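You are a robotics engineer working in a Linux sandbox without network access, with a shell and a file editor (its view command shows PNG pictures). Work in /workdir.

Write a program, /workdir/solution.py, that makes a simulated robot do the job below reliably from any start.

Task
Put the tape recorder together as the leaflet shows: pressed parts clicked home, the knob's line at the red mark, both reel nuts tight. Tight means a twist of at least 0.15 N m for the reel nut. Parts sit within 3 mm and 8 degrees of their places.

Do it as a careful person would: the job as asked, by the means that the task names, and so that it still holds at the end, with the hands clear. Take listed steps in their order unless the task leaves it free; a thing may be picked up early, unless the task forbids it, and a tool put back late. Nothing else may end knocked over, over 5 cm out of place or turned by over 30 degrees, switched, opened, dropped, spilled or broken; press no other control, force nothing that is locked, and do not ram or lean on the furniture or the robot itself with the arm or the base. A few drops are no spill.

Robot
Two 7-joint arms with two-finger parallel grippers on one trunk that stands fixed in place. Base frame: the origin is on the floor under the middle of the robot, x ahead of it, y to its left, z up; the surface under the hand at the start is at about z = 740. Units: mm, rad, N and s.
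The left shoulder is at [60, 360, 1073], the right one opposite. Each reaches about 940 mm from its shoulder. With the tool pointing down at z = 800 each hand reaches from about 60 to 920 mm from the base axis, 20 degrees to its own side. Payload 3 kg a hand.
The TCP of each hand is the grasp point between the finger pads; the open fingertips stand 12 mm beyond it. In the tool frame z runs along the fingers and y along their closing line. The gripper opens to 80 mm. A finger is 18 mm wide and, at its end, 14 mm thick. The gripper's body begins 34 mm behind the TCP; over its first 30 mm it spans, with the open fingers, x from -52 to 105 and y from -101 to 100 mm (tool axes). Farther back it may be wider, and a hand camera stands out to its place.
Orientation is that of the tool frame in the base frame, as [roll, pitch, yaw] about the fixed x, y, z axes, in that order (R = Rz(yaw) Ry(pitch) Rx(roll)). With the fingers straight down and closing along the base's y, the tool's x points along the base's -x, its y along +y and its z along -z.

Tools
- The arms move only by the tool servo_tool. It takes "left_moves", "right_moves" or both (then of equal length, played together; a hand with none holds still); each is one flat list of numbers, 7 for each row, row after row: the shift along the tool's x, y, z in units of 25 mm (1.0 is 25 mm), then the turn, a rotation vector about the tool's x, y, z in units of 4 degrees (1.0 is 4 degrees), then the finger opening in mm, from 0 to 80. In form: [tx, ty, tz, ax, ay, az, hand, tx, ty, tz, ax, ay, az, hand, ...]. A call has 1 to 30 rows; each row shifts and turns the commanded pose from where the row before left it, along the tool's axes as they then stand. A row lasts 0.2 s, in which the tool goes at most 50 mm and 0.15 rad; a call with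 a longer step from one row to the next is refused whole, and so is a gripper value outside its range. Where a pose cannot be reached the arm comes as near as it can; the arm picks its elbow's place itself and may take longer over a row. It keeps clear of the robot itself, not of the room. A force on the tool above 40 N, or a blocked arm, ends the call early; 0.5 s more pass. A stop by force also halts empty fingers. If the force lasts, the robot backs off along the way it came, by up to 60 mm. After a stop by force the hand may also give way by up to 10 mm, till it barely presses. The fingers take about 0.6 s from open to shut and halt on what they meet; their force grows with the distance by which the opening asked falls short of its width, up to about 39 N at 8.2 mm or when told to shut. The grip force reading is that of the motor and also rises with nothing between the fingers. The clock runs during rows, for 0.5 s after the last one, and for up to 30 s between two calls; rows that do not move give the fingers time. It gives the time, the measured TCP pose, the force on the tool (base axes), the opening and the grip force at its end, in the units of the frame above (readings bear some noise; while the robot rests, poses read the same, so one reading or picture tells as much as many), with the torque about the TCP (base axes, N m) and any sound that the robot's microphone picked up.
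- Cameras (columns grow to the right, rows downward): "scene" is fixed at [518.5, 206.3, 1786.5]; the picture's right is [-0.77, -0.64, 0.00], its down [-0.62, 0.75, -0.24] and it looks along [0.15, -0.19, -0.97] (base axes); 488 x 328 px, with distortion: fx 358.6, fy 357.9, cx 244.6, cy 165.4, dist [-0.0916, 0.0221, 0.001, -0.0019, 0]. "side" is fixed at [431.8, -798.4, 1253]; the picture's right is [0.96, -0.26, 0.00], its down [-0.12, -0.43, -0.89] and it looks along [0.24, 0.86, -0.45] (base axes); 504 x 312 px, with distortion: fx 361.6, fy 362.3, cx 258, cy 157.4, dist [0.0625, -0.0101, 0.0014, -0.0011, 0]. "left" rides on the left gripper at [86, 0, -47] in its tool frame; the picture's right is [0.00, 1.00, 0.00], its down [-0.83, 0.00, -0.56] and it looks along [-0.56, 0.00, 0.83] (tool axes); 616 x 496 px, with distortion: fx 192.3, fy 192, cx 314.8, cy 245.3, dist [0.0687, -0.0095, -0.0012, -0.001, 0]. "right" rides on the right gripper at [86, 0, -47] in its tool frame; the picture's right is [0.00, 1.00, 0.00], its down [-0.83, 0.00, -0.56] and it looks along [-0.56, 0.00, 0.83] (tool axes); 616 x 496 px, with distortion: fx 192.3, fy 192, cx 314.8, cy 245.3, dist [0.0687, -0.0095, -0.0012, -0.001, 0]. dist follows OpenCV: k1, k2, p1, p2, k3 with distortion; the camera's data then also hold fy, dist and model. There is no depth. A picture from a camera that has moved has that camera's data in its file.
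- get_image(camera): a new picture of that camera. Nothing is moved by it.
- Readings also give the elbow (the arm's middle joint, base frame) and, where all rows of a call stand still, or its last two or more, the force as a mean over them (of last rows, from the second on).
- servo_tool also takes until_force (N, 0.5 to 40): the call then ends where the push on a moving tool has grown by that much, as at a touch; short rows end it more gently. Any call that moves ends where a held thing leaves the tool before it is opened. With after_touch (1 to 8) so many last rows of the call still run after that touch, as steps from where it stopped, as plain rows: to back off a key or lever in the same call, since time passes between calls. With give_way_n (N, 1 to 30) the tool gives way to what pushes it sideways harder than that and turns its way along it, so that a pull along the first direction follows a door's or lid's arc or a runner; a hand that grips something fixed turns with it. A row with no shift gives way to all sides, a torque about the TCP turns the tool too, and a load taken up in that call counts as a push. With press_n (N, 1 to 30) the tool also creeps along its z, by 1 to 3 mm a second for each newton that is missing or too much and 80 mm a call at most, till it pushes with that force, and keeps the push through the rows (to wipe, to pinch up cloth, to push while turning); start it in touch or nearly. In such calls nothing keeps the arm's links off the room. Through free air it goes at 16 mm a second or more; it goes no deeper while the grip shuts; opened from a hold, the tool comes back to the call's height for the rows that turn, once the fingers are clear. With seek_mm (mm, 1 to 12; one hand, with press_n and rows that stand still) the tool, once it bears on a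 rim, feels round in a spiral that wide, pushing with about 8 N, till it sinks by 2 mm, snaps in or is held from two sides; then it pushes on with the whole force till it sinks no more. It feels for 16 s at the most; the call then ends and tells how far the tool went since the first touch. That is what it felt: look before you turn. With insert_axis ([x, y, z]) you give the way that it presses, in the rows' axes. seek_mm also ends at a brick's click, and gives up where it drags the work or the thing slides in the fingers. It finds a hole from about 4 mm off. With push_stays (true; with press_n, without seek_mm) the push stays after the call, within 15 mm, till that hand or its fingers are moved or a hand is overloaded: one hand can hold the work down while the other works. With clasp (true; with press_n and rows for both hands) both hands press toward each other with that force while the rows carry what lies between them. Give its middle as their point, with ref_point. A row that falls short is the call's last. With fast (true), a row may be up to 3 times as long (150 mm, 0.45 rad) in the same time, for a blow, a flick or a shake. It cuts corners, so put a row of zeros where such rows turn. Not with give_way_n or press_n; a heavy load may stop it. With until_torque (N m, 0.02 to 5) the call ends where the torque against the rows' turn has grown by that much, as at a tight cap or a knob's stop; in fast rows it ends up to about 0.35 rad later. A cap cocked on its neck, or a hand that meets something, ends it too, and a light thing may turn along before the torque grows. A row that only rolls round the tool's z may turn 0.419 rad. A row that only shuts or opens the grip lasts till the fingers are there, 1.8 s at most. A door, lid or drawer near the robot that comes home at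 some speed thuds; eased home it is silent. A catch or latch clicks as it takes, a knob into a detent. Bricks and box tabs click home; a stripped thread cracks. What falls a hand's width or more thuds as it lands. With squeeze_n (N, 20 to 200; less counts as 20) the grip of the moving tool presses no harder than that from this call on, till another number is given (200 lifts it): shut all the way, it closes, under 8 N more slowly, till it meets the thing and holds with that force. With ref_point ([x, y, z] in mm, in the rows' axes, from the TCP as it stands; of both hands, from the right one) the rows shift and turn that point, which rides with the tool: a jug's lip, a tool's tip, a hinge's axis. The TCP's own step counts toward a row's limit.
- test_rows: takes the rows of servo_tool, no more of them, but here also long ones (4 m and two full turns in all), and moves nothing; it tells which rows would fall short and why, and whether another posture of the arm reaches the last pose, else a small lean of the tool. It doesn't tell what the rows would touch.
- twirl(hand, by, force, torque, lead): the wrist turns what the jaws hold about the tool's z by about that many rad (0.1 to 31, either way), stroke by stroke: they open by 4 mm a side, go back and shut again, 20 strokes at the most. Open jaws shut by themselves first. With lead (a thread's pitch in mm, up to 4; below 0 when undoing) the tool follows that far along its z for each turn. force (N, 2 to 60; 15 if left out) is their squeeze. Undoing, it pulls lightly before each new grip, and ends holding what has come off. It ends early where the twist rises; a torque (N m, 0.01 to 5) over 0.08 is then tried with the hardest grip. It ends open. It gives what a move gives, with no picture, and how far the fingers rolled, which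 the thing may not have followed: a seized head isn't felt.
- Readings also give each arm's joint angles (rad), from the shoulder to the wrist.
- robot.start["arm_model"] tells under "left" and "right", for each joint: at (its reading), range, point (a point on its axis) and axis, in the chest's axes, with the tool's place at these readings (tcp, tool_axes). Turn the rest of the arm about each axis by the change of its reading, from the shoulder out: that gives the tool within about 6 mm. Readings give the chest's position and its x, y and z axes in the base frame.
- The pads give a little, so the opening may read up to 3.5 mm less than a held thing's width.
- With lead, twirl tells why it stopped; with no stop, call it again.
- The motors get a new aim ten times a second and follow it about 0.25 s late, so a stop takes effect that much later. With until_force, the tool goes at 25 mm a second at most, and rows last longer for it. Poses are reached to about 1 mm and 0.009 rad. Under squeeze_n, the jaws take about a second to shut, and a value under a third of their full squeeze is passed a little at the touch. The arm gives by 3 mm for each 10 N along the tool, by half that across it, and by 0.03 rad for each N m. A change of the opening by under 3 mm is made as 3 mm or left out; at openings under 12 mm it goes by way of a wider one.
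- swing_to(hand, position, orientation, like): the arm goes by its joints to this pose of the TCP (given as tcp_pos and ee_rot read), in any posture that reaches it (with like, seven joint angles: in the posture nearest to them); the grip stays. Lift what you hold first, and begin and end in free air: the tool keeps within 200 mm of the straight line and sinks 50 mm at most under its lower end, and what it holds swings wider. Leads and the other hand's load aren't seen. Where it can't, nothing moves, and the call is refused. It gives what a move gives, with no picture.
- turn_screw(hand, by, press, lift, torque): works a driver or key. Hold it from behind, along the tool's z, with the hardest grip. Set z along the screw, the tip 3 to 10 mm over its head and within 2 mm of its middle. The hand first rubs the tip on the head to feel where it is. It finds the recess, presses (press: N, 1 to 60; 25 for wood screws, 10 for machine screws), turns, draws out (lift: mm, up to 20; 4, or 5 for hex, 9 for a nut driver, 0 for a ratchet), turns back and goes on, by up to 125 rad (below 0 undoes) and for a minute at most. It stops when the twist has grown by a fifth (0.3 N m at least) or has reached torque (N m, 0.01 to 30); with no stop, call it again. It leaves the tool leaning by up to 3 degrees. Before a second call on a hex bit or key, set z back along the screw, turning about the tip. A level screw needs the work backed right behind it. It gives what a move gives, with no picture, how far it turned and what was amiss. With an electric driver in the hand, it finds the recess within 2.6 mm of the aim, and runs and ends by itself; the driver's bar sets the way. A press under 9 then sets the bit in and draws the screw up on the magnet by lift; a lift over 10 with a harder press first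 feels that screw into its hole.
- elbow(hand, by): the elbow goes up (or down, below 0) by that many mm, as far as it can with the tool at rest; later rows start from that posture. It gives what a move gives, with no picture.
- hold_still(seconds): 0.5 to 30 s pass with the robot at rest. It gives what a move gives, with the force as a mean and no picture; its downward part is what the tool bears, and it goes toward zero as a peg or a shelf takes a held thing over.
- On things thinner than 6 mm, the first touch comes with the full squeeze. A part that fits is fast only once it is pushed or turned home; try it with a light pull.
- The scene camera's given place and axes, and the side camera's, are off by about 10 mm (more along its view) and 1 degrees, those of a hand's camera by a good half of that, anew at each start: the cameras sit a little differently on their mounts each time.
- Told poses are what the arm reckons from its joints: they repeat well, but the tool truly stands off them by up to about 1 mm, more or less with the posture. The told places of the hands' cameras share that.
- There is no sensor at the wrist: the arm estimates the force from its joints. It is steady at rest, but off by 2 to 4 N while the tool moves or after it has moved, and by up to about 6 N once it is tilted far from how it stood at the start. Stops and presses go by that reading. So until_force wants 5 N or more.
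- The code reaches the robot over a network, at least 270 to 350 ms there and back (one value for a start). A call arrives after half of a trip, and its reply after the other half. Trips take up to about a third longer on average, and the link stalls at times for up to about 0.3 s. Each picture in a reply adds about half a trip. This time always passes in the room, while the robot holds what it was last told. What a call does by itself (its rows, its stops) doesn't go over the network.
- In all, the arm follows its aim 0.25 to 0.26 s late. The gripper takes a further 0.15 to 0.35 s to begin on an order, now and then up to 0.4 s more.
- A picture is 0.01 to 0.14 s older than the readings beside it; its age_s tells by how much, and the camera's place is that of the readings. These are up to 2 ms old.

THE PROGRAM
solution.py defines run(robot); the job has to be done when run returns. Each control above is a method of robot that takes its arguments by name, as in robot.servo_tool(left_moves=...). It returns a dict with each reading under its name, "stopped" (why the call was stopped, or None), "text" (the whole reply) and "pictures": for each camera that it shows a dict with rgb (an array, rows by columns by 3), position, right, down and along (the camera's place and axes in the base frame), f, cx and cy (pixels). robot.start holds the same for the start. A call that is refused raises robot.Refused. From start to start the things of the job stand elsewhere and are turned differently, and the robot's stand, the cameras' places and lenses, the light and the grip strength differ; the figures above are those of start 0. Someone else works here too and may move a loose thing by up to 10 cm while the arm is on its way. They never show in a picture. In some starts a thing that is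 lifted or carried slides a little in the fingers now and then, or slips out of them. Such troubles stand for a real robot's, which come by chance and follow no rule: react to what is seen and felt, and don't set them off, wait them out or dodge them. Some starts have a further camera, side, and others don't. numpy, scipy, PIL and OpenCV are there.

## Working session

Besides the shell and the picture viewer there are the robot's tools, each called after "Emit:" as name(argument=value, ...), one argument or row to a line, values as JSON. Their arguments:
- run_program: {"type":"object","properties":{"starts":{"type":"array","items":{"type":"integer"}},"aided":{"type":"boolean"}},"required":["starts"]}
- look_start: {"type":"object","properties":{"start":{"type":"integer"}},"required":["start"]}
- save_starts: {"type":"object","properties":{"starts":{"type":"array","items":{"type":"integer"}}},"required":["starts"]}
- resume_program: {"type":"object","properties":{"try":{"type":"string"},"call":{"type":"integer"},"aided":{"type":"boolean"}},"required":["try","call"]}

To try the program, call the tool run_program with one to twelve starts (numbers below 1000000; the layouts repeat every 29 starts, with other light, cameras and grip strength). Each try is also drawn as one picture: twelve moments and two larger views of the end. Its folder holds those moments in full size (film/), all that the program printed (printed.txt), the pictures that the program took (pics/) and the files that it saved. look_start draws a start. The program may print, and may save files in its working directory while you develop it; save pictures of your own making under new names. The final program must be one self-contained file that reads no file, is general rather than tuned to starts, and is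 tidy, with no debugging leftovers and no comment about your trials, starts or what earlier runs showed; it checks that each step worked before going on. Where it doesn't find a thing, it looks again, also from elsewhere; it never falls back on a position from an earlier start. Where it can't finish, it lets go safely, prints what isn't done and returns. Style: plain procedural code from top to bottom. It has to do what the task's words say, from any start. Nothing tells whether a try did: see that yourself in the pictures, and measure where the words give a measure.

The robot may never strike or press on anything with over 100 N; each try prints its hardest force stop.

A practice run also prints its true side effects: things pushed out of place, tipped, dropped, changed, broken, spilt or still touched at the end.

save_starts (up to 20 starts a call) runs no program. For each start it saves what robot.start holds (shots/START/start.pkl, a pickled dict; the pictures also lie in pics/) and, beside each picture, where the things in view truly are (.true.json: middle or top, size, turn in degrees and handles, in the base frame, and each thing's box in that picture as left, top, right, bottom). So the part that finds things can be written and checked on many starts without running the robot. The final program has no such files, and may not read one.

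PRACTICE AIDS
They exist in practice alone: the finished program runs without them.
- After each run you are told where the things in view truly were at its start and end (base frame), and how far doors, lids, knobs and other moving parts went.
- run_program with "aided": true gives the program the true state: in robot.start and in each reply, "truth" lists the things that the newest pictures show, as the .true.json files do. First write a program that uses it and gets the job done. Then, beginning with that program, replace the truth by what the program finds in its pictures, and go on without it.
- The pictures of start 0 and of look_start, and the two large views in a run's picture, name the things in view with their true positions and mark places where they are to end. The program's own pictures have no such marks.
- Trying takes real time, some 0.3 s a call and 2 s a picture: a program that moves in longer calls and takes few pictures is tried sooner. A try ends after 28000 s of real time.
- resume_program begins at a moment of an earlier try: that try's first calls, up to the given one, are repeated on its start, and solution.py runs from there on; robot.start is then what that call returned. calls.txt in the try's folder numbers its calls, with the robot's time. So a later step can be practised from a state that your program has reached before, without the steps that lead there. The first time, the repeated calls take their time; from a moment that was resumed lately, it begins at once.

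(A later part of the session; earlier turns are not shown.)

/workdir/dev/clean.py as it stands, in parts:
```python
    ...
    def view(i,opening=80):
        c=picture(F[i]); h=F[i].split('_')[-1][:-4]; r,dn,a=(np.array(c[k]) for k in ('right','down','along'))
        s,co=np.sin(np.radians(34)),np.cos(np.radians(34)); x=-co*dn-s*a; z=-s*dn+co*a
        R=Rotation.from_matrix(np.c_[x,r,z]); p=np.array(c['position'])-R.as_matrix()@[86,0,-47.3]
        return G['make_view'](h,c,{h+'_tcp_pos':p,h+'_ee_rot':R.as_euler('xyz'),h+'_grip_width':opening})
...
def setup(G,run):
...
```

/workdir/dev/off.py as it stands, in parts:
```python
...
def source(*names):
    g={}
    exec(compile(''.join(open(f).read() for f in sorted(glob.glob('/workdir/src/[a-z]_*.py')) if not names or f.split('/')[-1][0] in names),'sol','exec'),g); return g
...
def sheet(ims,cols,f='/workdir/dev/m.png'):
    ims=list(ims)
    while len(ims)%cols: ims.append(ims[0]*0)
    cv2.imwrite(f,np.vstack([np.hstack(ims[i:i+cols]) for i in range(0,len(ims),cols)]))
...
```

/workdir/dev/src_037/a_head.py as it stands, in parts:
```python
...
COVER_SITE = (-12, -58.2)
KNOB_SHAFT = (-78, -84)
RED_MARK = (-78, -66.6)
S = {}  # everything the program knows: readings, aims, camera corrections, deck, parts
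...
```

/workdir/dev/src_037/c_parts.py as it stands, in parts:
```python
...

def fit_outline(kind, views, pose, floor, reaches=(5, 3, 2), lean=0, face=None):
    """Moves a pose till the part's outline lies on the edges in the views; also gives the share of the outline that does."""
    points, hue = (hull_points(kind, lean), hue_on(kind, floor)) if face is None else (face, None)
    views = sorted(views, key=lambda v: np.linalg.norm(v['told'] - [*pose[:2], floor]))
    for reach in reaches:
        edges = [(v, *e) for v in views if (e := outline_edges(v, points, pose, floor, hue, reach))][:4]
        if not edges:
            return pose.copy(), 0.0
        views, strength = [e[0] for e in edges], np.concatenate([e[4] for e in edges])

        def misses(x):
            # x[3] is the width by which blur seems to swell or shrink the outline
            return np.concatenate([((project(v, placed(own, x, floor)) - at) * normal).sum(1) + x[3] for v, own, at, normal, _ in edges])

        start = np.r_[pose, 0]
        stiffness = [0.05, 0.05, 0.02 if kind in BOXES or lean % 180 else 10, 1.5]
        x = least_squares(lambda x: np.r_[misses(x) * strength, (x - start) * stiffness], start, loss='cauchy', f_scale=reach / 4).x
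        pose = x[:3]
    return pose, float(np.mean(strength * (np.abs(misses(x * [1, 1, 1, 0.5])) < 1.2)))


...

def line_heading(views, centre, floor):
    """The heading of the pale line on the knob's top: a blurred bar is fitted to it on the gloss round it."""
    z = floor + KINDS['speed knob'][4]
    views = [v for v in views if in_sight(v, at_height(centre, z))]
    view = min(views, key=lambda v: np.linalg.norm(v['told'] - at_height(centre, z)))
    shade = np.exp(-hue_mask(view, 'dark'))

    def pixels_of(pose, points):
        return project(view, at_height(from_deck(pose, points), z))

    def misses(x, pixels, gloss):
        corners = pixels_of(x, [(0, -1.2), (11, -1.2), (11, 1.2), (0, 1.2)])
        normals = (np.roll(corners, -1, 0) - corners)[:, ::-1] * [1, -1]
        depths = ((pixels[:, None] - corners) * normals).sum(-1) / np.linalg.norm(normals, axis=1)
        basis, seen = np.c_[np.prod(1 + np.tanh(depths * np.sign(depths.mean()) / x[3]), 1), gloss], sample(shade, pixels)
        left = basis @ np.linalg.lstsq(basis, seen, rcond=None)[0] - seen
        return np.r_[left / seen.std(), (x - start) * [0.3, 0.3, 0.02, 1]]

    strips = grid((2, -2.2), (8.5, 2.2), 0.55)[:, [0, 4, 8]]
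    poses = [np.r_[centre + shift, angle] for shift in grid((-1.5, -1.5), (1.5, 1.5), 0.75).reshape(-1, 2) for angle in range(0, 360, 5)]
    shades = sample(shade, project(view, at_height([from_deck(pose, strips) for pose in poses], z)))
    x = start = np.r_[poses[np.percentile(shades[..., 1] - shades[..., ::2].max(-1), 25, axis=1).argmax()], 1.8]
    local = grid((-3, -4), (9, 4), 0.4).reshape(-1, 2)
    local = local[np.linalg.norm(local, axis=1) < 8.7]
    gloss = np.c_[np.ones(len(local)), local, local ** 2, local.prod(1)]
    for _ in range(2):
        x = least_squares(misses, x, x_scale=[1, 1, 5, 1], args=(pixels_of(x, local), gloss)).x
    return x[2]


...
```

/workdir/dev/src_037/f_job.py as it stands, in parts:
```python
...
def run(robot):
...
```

Emit:
run_program(
  starts=[263,265,268,270,275,283],
)

```text
start 263: the program ran to its end; ended at 1192 s after 435 calls; force stops 0; side effects: none; picture: runs/038_start263/film.png
truly, at the start (base frame, mm): tape recorder middle [858.0, -31.0, 792.0], turned -94.0 degrees; reel platter middle [612.0, 95.0, 745.0], turned 50.0 degrees; full reel middle [902.0, -296.0, 746.0], turned 3.0 degrees; guide roller middle [582.0, 185.0, 747.0], turned 104.0 degrees; reel platter middle [631.0, 5.0, 745.0], turned -62.0 degrees; empty reel middle [854.0, 265.0, 746.0], turned -92.0 degrees; guide roller middle [602.0, 263.0, 747.0], turned 146.0 degrees; pinch roller middle [742.0, 214.0, 747.0], turned 46.0 degrees; reel nut middle [664.0, 293.0, 748.0], turned -22.0 degrees; reel nut middle [621.0, -242.0, 748.0], turned 68.0 degrees; roller cap middle [805.0, -262.0, 746.0], turned 101.0 degrees; roller cap middle [711.0, -68.0, 746.0], turned -124.0 degrees; roller cap middle [733.0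, -262.0, 746.0], turned 81.0 degrees; head block middle [704.0, 55.0, 749.0], turned 64.0 degrees; head cover middle [648.0, 206.0, 752.0], turned -5.0 degrees; speed knob middle [676.0, -127.0, 748.0], turned 55.0 degrees
truly, at the end (base frame, mm): tape recorder middle [710.0, -30.0, 792.0], turned -91.0 degrees; reel platter middle [753.0, 41.0, 817.0], turned 109.0 degrees; full reel middle [754.0, 42.0, 828.0], turned 29.0 degrees; guide roller middle [659.0, -147.0, 819.0], turned 107.0 degrees; reel platter middle [751.0, -102.0, 817.0], turned -32.0 degrees; empty reel middle [751.0, -102.0, 828.0], turned -91.0 degrees; guide roller middle [661.0, 89.0, 819.0], turned 146.0 degrees; pinch roller middle [636.0, -87.0, 819.0], turned -45.0 degrees; reel nut middle [753.0, 42.0, 841.0], turned -42.0 degrees; reel nut middle [751.0, -102.0, 841.0], turned 51.0 degrees; roller cap middle [635.0, -87.0, 833.0], turned 40.0 degrees; roller cap middle [661.0, 89.0, 833.0], turned -94.0 degrees; roller cap middle [659.0, -147.0, 833.0], turned 81.0 degrees; head block middle [652.0, -17.0, 822.0], turned -91.0 degrees; head cover middle [652.0, -17.0, 824.0], turned 90.0 degrees; speed knob middle [627.0, 49.0, 822.0], turned -97.0 degrees
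The tape recorder is put together.

start 265: the program ran to its end; ended at 1347 s after 532 calls; force stops 0; side effects: none; picture: runs/038_start265/film.png
truly, at the start (base frame, mm): tape recorder middle [876.0, 8.0, 792.0], turned -98.0 degrees; reel platter middle [671.0, 151.0, 745.0], turned -100.0 degrees; full reel middle [883.0, -265.0, 746.0], turned -85.0 degrees; guide roller middle [589.0, 306.0, 747.0], turned 175.0 degrees; reel platter middle [650.0, -113.0, 745.0], turned 74.0 degrees; empty reel middle [808.0, 298.0, 746.0], turned -29.0 degrees; guide roller middle [703.0, -54.0, 747.0], turned 2.0 degrees; pinch roller middle [582.0, 165.0, 747.0], turned 158.0 degrees; reel nut middle [606.0, 231.0, 748.0], turned 136.0 degrees; reel nut middle [745.0, -285.0, 748.0], turned 58.0 degrees; roller cap middle [693.0, 72.0, 746.0], turned -78.0 degrees; roller cap middle [643.0, -253.0, 746.0], turned 91.0 degrees; roller cap middle [617.0, -321.0, 746.0], turned -40.0 degrees; head block middle [671.0, 10.0, 749.0], turned -93.0 degrees; head cover middle [576.0, 35.0, 752.0], turned -92.0 degrees; speed knob middle [626.0, 2.0, 748.0], turned -42.0 degrees
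truly, at the end (base frame, mm): tape recorder middle [709.0, 11.0, 792.0], turned -90.0 degrees; reel platter middle [752.0, 83.0, 817.0], turned -160.0 degrees; full reel middle [751.0, 82.0, 828.0], turned -89.0 degrees; guide roller middle [659.0, 129.0, 819.0], turned 174.0 degrees; reel platter middle [751.0, -62.0, 817.0], turned 103.0 degrees; empty reel middle [751.0, -62.0, 828.0], turned -92.0 degrees; guide roller middle [659.0, -107.0, 819.0], turned 91.0 degrees; pinch roller middle [635.0, -47.0, 819.0], turned 127.0 degrees; reel nut middle [751.0, 82.0, 841.0], turned 123.0 degrees; reel nut middle [751.0, -62.0, 841.0], turned 41.0 degrees; roller cap middle [660.0, 129.0, 833.0], turned 162.0 degrees; roller cap middle [635.0, -47.0, 833.0], turned 31.0 degrees; roller cap middle [659.0, -107.0, 833.0], turned -40.0 degrees; head block middle [651.0, 23.0, 822.0], turned -90.0 degrees; head cover middle [651.0, 23.0, 824.0], turned -90.0 degrees; speed knob middle [625.0, 89.0, 822.0], turned -92.0 degrees
The tape recorder is put together.

start 268: the program ran to its end; ended at 1368 s after 540 calls; force stops 0; side effects: none; picture: runs/038_start268/film.png
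truly, at the start (base frame, mm): tape recorder middle [879.0, -55.0, 792.0], turned 92.0 degrees; reel platter middle [675.0, 201.0, 745.0], turned -115.0 degrees; full reel middle [738.0, -322.0, 746.0], turned -176.0 degrees; guide roller middle [596.0, 141.0, 747.0], turned 164.0 degrees; reel platter middle [676.0, 70.0, 745.0], turned -140.0 degrees; empty reel middle [885.0, 208.0, 746.0], turned -86.0 degrees; guide roller middle [658.0, -126.0, 747.0], turned 10.0 degrees; pinch roller middle [700.0, -39.0, 747.0], turned -39.0 degrees; reel nut middle [732.0, 272.0, 748.0], turned 132.0 degrees; reel nut middle [623.0, -276.0, 748.0], turned 115.0 degrees; roller cap middle [733.0, -154.0, 746.0], turned -109.0 degrees; roller cap middle [712.0, -112.0, 746.0], turned -105.0 degrees; roller cap middle [687.0, -171.0, 746.0], turned 157.0 degrees; head block middle [625.0, 279.0, 749.0], turned -34.0 degrees; head cover middle [584.0, -145.0, 752.0], turned 130.0 degrees; speed knob middle [600.0, -40.0, 748.0], turned -177.0 degrees
truly, at the end (base frame, mm): tape recorder middle [677.0, -53.0, 792.0], turned 90.0 degrees; reel platter middle [636.0, 19.0, 817.0], turned -116.0 degrees; full reel middle [634.0, -125.0, 828.0], turned -149.0 degrees; guide roller middle [727.0, 65.0, 819.0], turned -139.0 degrees; reel platter middle [635.0, -125.0, 817.0], turned 159.0 degrees; empty reel middle [636.0, 18.0, 828.0], turned -31.0 degrees; guide roller middle [726.0, -172.0, 819.0], turned 43.0 degrees; pinch roller middle [751.0, 4.0, 819.0], turned 170.0 degrees; reel nut middle [635.0, 19.0, 841.0], turned 23.0 degrees; reel nut middle [634.0, -125.0, 841.0], turned 98.0 degrees; roller cap middle [751.0, 4.0, 833.0], turned -79.0 degrees; roller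 cap middle [728.0, 64.0, 833.0], turned -46.0 degrees; roller cap middle [726.0, -172.0, 833.0], turned -155.0 degrees; head block middle [735.0, -66.0, 822.0], turned 90.0 degrees; head cover middle [735.0, -66.0, 824.0], turned 90.0 degrees; speed knob middle [760.0, -132.0, 822.0], turned 90.0 degrees
The tape recorder is put together.

start 270: the program ran to its end; ended at 1319 s after 522 calls; force stops 0; side effects: none; picture: runs/038_start270/film.png
truly, at the start (base frame, mm): tape recorder middle [858.0, -48.0, 792.0], turned -91.0 degrees; reel platter middle [688.0, 47.0, 745.0], turned 22.0 degrees; full reel middle [832.0, -313.0, 746.0], turned -137.0 degrees; guide roller middle [656.0, -55.0, 747.0], turned -81.0 degrees; reel platter middle [614.0, -204.0, 745.0], turned 86.0 degrees; empty reel middle [787.0, 201.0, 746.0], turned -152.0 degrees; guide roller middle [699.0, -37.0, 747.0], turned -149.0 degrees; pinch roller middle [628.0, 243.0, 747.0], turned -141.0 degrees; reel nut middle [664.0, 175.0, 748.0], turned 141.0 degrees; reel nut middle [703.0, -108.0, 748.0], turned 160.0 degrees; roller cap middle [703.0, -359.0, 746.0], turned -105.0 degrees; roller cap middle [659.0, -123.0, 746.0], turned -110.0 degrees; roller cap middle [615.0, -94.0, 746.0], turned -163.0 degrees; head block middle [602.0, -1.0, 749.0], turned 87.0 degrees; head cover middle [625.0, -303.0, 752.0], turned 155.0 degrees; speed knob middle [706.0, -207.0, 748.0], turned 135.0 degrees
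truly, at the end (base frame, mm): tape recorder middle [712.0, -48.0, 792.0], turned -90.0 degrees; reel platter middle [754.0, 24.0, 817.0], turned -38.0 degrees; full reel middle [754.0, 23.0, 828.0], turned -90.0 degrees; guide roller middle [662.0, -166.0, 819.0], turned -49.0 degrees; reel platter middle [755.0, -120.0, 817.0], turned 117.0 degrees; empty reel middle [755.0, -121.0, 828.0], turned -90.0 degrees; guide roller middle [662.0, 70.0, 819.0], turned -7.0 degrees; pinch roller middle [638.0, -106.0, 819.0], turned -81.0 degrees; reel nut middle [754.0, 24.0, 841.0], turned 128.0 degrees; reel nut middle [754.0, -120.0, 841.0], turned -159.0 degrees; roller cap middle [663.0, -166.0, 833.0], turned -75.0 degrees; roller cap middle [638.0, -106.0, 833.0], turned -171.0 degrees; roller cap middle [662.0, 70.0, 833.0], turned 167.0 degrees; head block middle [654.0, -36.0, 822.0], turned -90.0 degrees; head cover middle [654.0, -36.0, 824.0], turned 90.0 degrees; speed knob middle [628.0, 30.0, 822.0], turned -91.0 degrees
The tape recorder is put together.

start 275: the program ran to its end; ended at 1352 s after 520 calls; force stops 0; side effects: none; picture: runs/038_start275/film.png
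truly, at the start (base frame, mm): tape recorder middle [872.0, 49.0, 792.0], turned -94.0 degrees; reel platter middle [626.0, 97.0, 745.0], turned 124.0 degrees; full reel middle [853.0, -217.0, 746.0], turned -85.0 degrees; guide roller middle [645.0, 185.0, 747.0], turned 119.0 degrees; reel platter middle [593.0, -262.0, 745.0], turned -85.0 degrees; empty reel middle [789.0, 301.0, 746.0], turned 25.0 degrees; guide roller middle [712.0, 99.0, 747.0], turned -97.0 degrees; pinch roller middle [736.0, -166.0, 747.0], turned 125.0 degrees; reel nut middle [672.0, 326.0, 748.0], turned -116.0 degrees; reel nut middle [670.0, -224.0, 748.0], turned 70.0 degrees; roller cap middle [718.0, 62.0, 746.0], turned -140.0 degrees; roller cap middle [690.0, -288.0, 746.0], turned 17.0 degrees; roller cap middle [616.0, -39.0, 746.0], turned -69.0 degrees; head block middle [614.0, -178.0, 749.0], turned 75.0 degrees; head cover middle [691.0, -27.0, 752.0], turned -85.0 degrees; speed knob middle [713.0, -109.0, 748.0], turned -111.0 degrees
truly, at the end (base frame, mm): tape recorder middle [709.0, 49.0, 792.0], turned -89.0 degrees; reel platter middle [750.0, 122.0, 817.0], turned 94.0 degrees; full reel middle [750.0, 121.0, 828.0], turned -90.0 degrees; guide roller middle [657.0, 167.0, 819.0], turned 90.0 degrees; reel platter middle [751.0, -23.0, 817.0], turned -85.0 degrees; empty reel middle [752.0, -22.0, 828.0], turned 31.0 degrees; guide roller middle [660.0, -69.0, 819.0], turned -153.0 degrees; pinch roller middle [635.0, -10.0, 819.0], turned 66.0 degrees; reel nut middle [750.0, 122.0, 841.0], turned -128.0 degrees; reel nut middle [751.0, -22.0, 841.0], turned 55.0 degrees; roller cap middle [658.0, 167.0, 833.0], turned 161.0 degrees; roller cap middle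 [660.0, -69.0, 833.0], turned 17.0 degrees; roller cap middle [635.0, -10.0, 833.0], turned 21.0 degrees; head block middle [651.0, 61.0, 822.0], turned -89.0 degrees; head cover middle [651.0, 61.0, 824.0], turned -90.0 degrees; speed knob middle [624.0, 126.0, 822.0], turned -90.0 degrees
The tape recorder is put together.

start 283: the program ran to its end; ended at 1501 s after 594 calls; force stops 0; side effects: none; picture: runs/038_start283/film.png
truly, at the start (base frame, mm): tape recorder middle [867.0, 68.0, 792.0], turned -93.0 degrees; reel platter middle [644.0, 194.0, 745.0], turned 92.0 degrees; full reel middle [776.0, -223.0, 746.0], turned 71.0 degrees; guide roller middle [637.0, 355.0, 747.0], turned -129.0 degrees; reel platter middle [650.0, 116.0, 745.0], turned 13.0 degrees; empty reel middle [785.0, 326.0, 746.0], turned -91.0 degrees; guide roller middle [624.0, -44.0, 747.0], turned -44.0 degrees; pinch roller middle [683.0, 358.0, 747.0], turned 156.0 degrees; reel nut middle [645.0, 297.0, 748.0], turned -121.0 degrees; reel nut middle [591.0, -248.0, 748.0], turned -101.0 degrees; roller cap middle [606.0, 24.0, 746.0], turned 171.0 degrees; roller cap middle [809.0, -114.0, 746.0], turned 97.0 degrees; roller cap middle [632.0, -189.0, 746.0], turned -128.0 degrees; head block middle [582.0, 404.0, 749.0], turned 164.0 degrees; head cover middle [683.0, -12.0, 752.0], turned -31.0 degrees; speed knob middle [574.0, -63.0, 748.0], turned -40.0 degrees
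truly, at the end (base frame, mm): tape recorder middle [708.0, 67.0, 792.0], turned -90.0 degrees; reel platter middle [750.0, 139.0, 817.0], turned 99.0 degrees; full reel middle [749.0, 139.0, 828.0], turned 151.0 degrees; guide roller middle [657.0, 185.0, 819.0], turned -128.0 degrees; reel platter middle [751.0, -5.0, 817.0], turned 13.0 degrees; empty reel middle [751.0, -5.0, 828.0], turned -90.0 degrees; guide roller middle [659.0, -52.0, 819.0], turned -75.0 degrees; pinch roller middle [635.0, 9.0, 819.0], turned 156.0 degrees; reel nut middle [750.0, 139.0, 841.0], turned -141.0 degrees; reel nut middle [751.0, -5.0, 841.0], turned -113.0 degrees; roller cap middle [658.0, 185.0, 833.0], turned 172.0 degrees; roller cap middle [634.0, 9.0, 833.0], turned 8.0 degrees; roller cap middle [659.0, -51.0, 833.0], turned -127.0 degrees; head block middle [650.0, 79.0, 822.0], turned -90.0 degrees; head cover middle [650.0, 79.0, 824.0], turned 90.0 degrees; speed knob middle [624.0, 144.0, 822.0], turned -95.0 degrees
The head cover has slipped out of the fingers; it is looked for.
The head cover has slipped out of the fingers; it is looked for.
The reel nut did not go on; it is put back for another try.
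The tape recorder is put together.
```

```bash
cd /workdir/dev; cat > c6.py <<'EOF'
from clean import *
from multiprocessing import Pool
TRUE={'037_start255':2,'037_start257':-1,'037_start258':0,'037_start259':0,'037_start260':-2,'037_start262':-1,'038_start263':-6,'038_start265':-2,'038_start268':0,'038_start270':-1,'038_start275':-1,'038_start283':-5,'034_start252':None}
def job(run):
    G=source(); view,F=setup(G,run); S=G['S']; out=[]; ims=[]
    xy=G['from_deck'](S['deck'],G['KNOB_SHAFT'])
    I=[i for i in range(12,len(F)) if np.linalg.norm(view(i)['tcp'][:2]-xy)<4 and 845<view(i)['tcp'][2]<857]
    i=I[-1]; a,b,c=view(i-1,33),view(i,21),view(i+1,33); h=b['camera']; deck=S['decks'][h]
    yaw=lambda v:G['bearing'](v['tool'][:,1])-90
    p,s=G['fit_outline']('speed knob',[a],np.r_[a['tcp'][:2],0],740,(6,3,2)); la=G['line_heading']([a],p[:2],740)
    lb=G['line_heading']([b],b['tcp'][:2],b['tcp'][2]-13.7+.5)
    q,s2=G['fit_outline']('speed knob',[c],np.r_[xy,0],813.5,(6,3,2)); lc=G['line_heading']([c],q[:2],813.5)
    w=G['wrap']
    for v,P in ((a,np.r_[p[:2],756]),(b,b['tcp']+[0,0,2.5]),(c,np.r_[q[:2],829.5])):
        x,y=G['project'](v,P); im=np.clip(v['rgb'][:,:,::-1]/120,0,2)**0.6*165
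        im=cv2.warpAffine(im.astype(np.uint8),np.float32([[4,0,130-4*x],[0,4,130-4*y]]),(260,260),flags=cv2.INTER_CUBIC); cv2.putText(im,run[-3:],(2,16),0,.6,(0,255,255),2); ims.append(im)
    return '%s %s pics %s line-hand: table %.1f (off %s) held %.1f end %.1f | hand yaw %.1f %.1f %.1f | end seen %.1f true %s'%(run[-3:],h[0],I,w(la-yaw(a)),G['turned'](p[:2]-a['tcp'][:2],-yaw(a)).round(1),w(lb-yaw(b)),w(lc-yaw(c)),yaw(a),yaw(b),yaw(c),w(lc-deck[2]-90),TRUE[run]),ims
with Pool(2) as p: R=p.map(job,list(TRUE))
print('\n'.join(r[0] for r in R)); sheet(sum((r[1] for r in R),[]),6)
EOF
OMP_NUM_THREADS=1 python c6.py
```

```text
multiprocessing.pool.RemoteTraceback: 
"""
Traceback (most recent call last):
  File "/workdir/dev/c6.py", line 8, in job
    i=I[-1]; a,b,c=view(i-1,33),view(i,21),view(i+1,33); h=b['camera']; deck=S['decks'][h]
      ~^^^^
IndexError: list index out of range
"""

The above exception was the direct cause of the following exception:

Traceback (most recent call last):
  File "/workdir/dev/c6.py", line 18, in <module>
    with Pool(2) as p: R=p.map(job,list(TRUE))
                         ~~~~~^^^^^^^^^^^^^^^^
IndexError: list index out of range
```

View /workdir/dev/m.png

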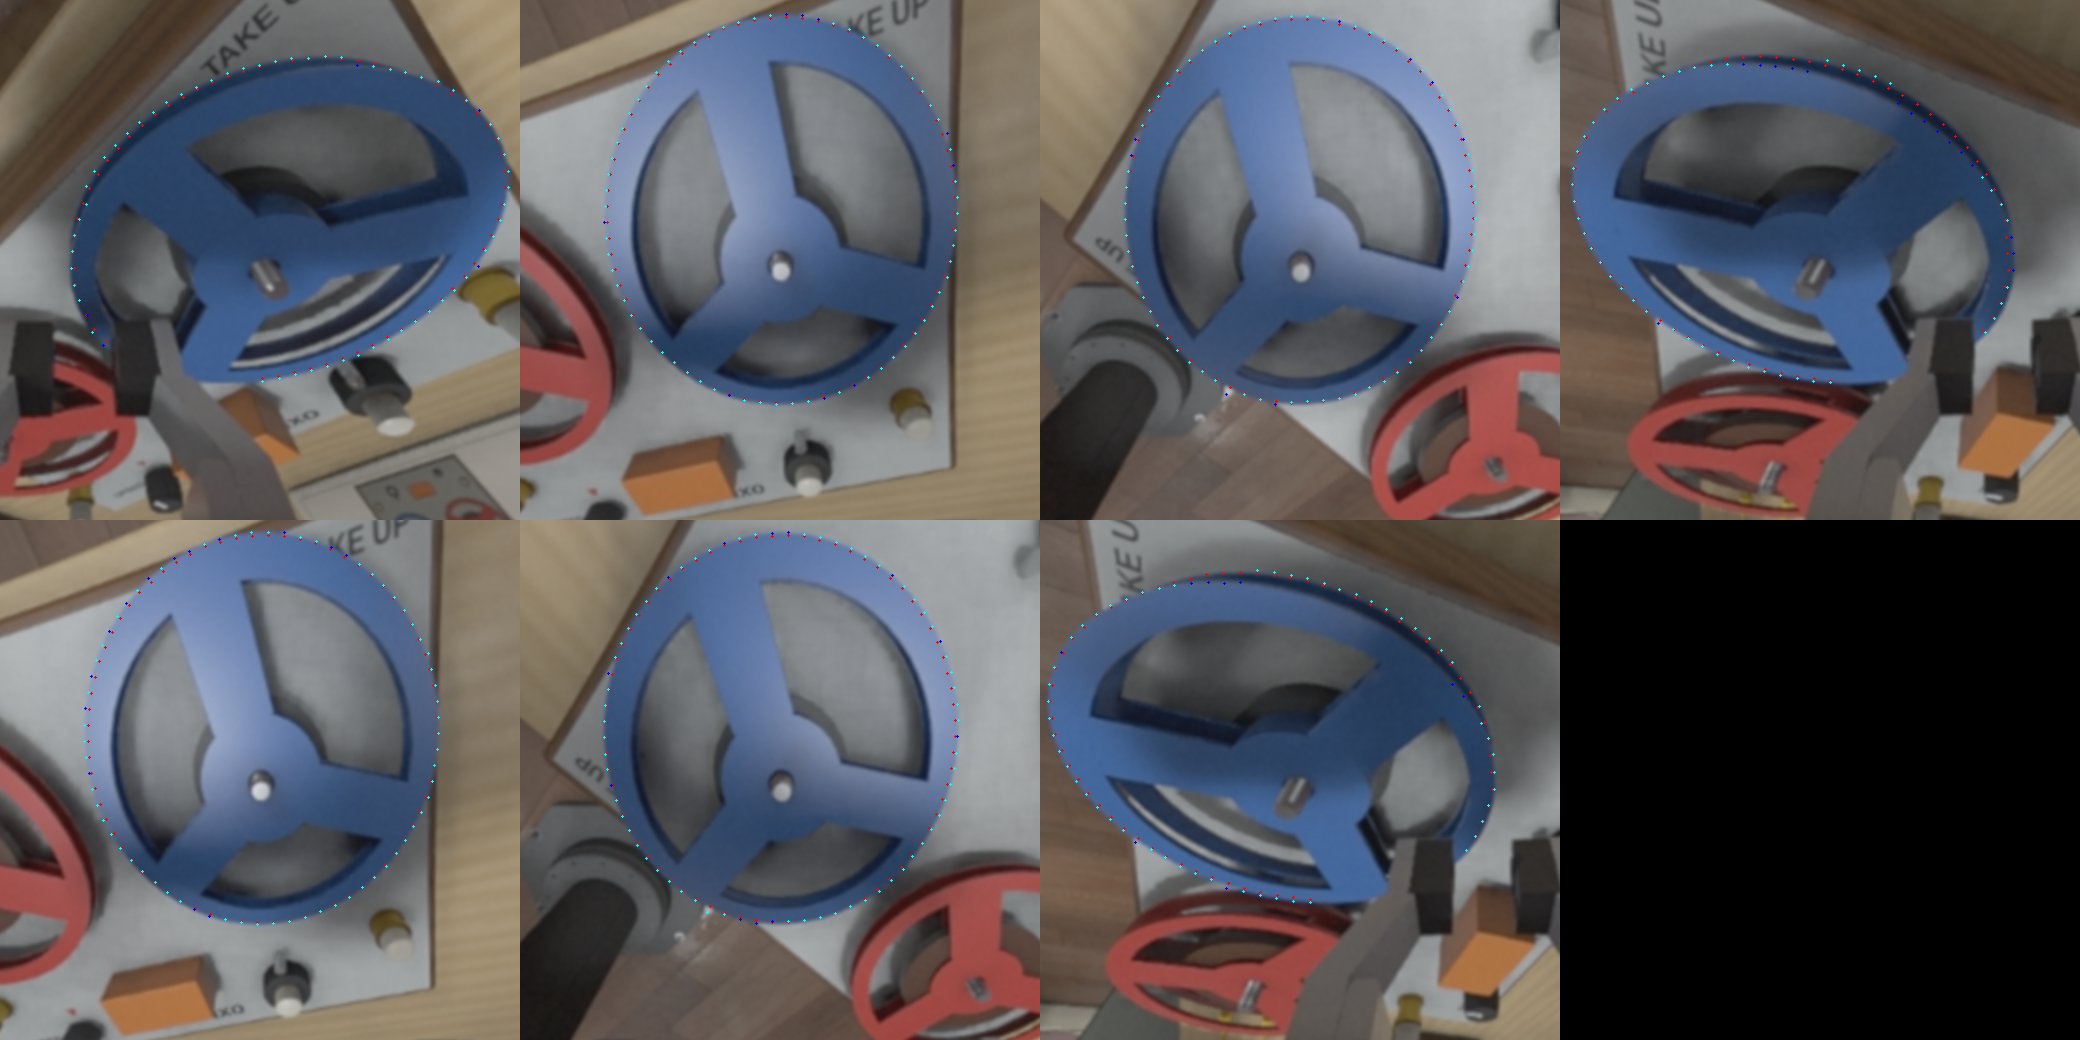

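```bash
cd /workdir/dev; python - <<'EOF'
s=open('c6.py').read()
s=s.replace("<4 and 845<view(i)['tcp'][2]<857]","<8 and 845<view(i)['tcp'][2]<857]\n    if not I: return run+' none '+str(S['decks']),[]")
open('c6.py','w').write(s)
EOF
OMP_NUM_THREADS=1 python c6.py
```

```text
255 l pics [57] line-hand: table 39.5 (off [-0.2  0.1]) held 37.1 end 38.9 | hand yaw -58.5 -39.7 -37.9 | end seen 1.0 true 2
257 r pics [51] line-hand: table -58.8 (off [-0.7 -0.4]) held -56.4 end -58.5 | hand yaw 61.7 59.4 57.7 | end seen -1.1 true -1
258 r pics [56] line-hand: table -102.1 (off [-0.4 -0.1]) held -100.5 end -102.3 | hand yaw 59.1 -257.4 -258.8 | end seen -1.1 true 0
259 l pics [51] line-hand: table 20.6 (off [0.6 0.2]) held -162.4 end 18.6 | hand yaw -60.7 -21.5 -20.5 | end seen -1.3 true 0
260 r pics [62, 77] line-hand: table -49.1 (off [-0.8  0.6]) held -49.3 end -50.5 | hand yaw 45.6 48.7 48.5 | end seen -1.2 true -2
262 r pics [49] line-hand: table 140.2 (off [ 0.3 -0.6]) held 141.5 end 140.0 | hand yaw 89.5 -139.7 -140.7 | end seen -0.9 true -1
263 r pics [45] line-hand: table 150.5 (off [-1.2 -0.4]) held 157.2 end 149.1 | hand yaw -268.6 -150.7 -155.9 | end seen -6.2 true -6
265 r pics [57] line-hand: table -39.5 (off [ 0.7 -0.1]) held -39.1 end -40.4 | hand yaw 29.6 39.8 39.1 | end seen -1.0 true -2
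268 r pics [63] line-hand: table -130.3 (off [-1. -2.]) held -129.4 end -129.0 | hand yaw 49.2 -50.1 -51.0 | end seen 0.3 true 0
270 r pics [62] line-hand: table 159.6 (off [-1.1  0.3]) held 161.4 end 159.4 | hand yaw 61.6 -159.4 -160.1 | end seen -1.0 true -1
275 r pics [57] line-hand: table -98.1 (off [0.6 0.7]) held -97.8 end -100.3 | hand yaw 87.0 -260.9 -261.8 | end seen -2.8 true -1
283 r pics [65] line-hand: table -10.4 (off [-0.9 -0.1]) held -9.6 end -14.4 | hand yaw 60.3 10.8 10.1 | end seen -4.5 true -5
252 r pics [67] line-hand: table 152.0 (off [-1.5 -0.1]) held 156.0 end 149.8 | hand yaw 78.9 -151.8 -154.4 | end seen -4.7 true None
```

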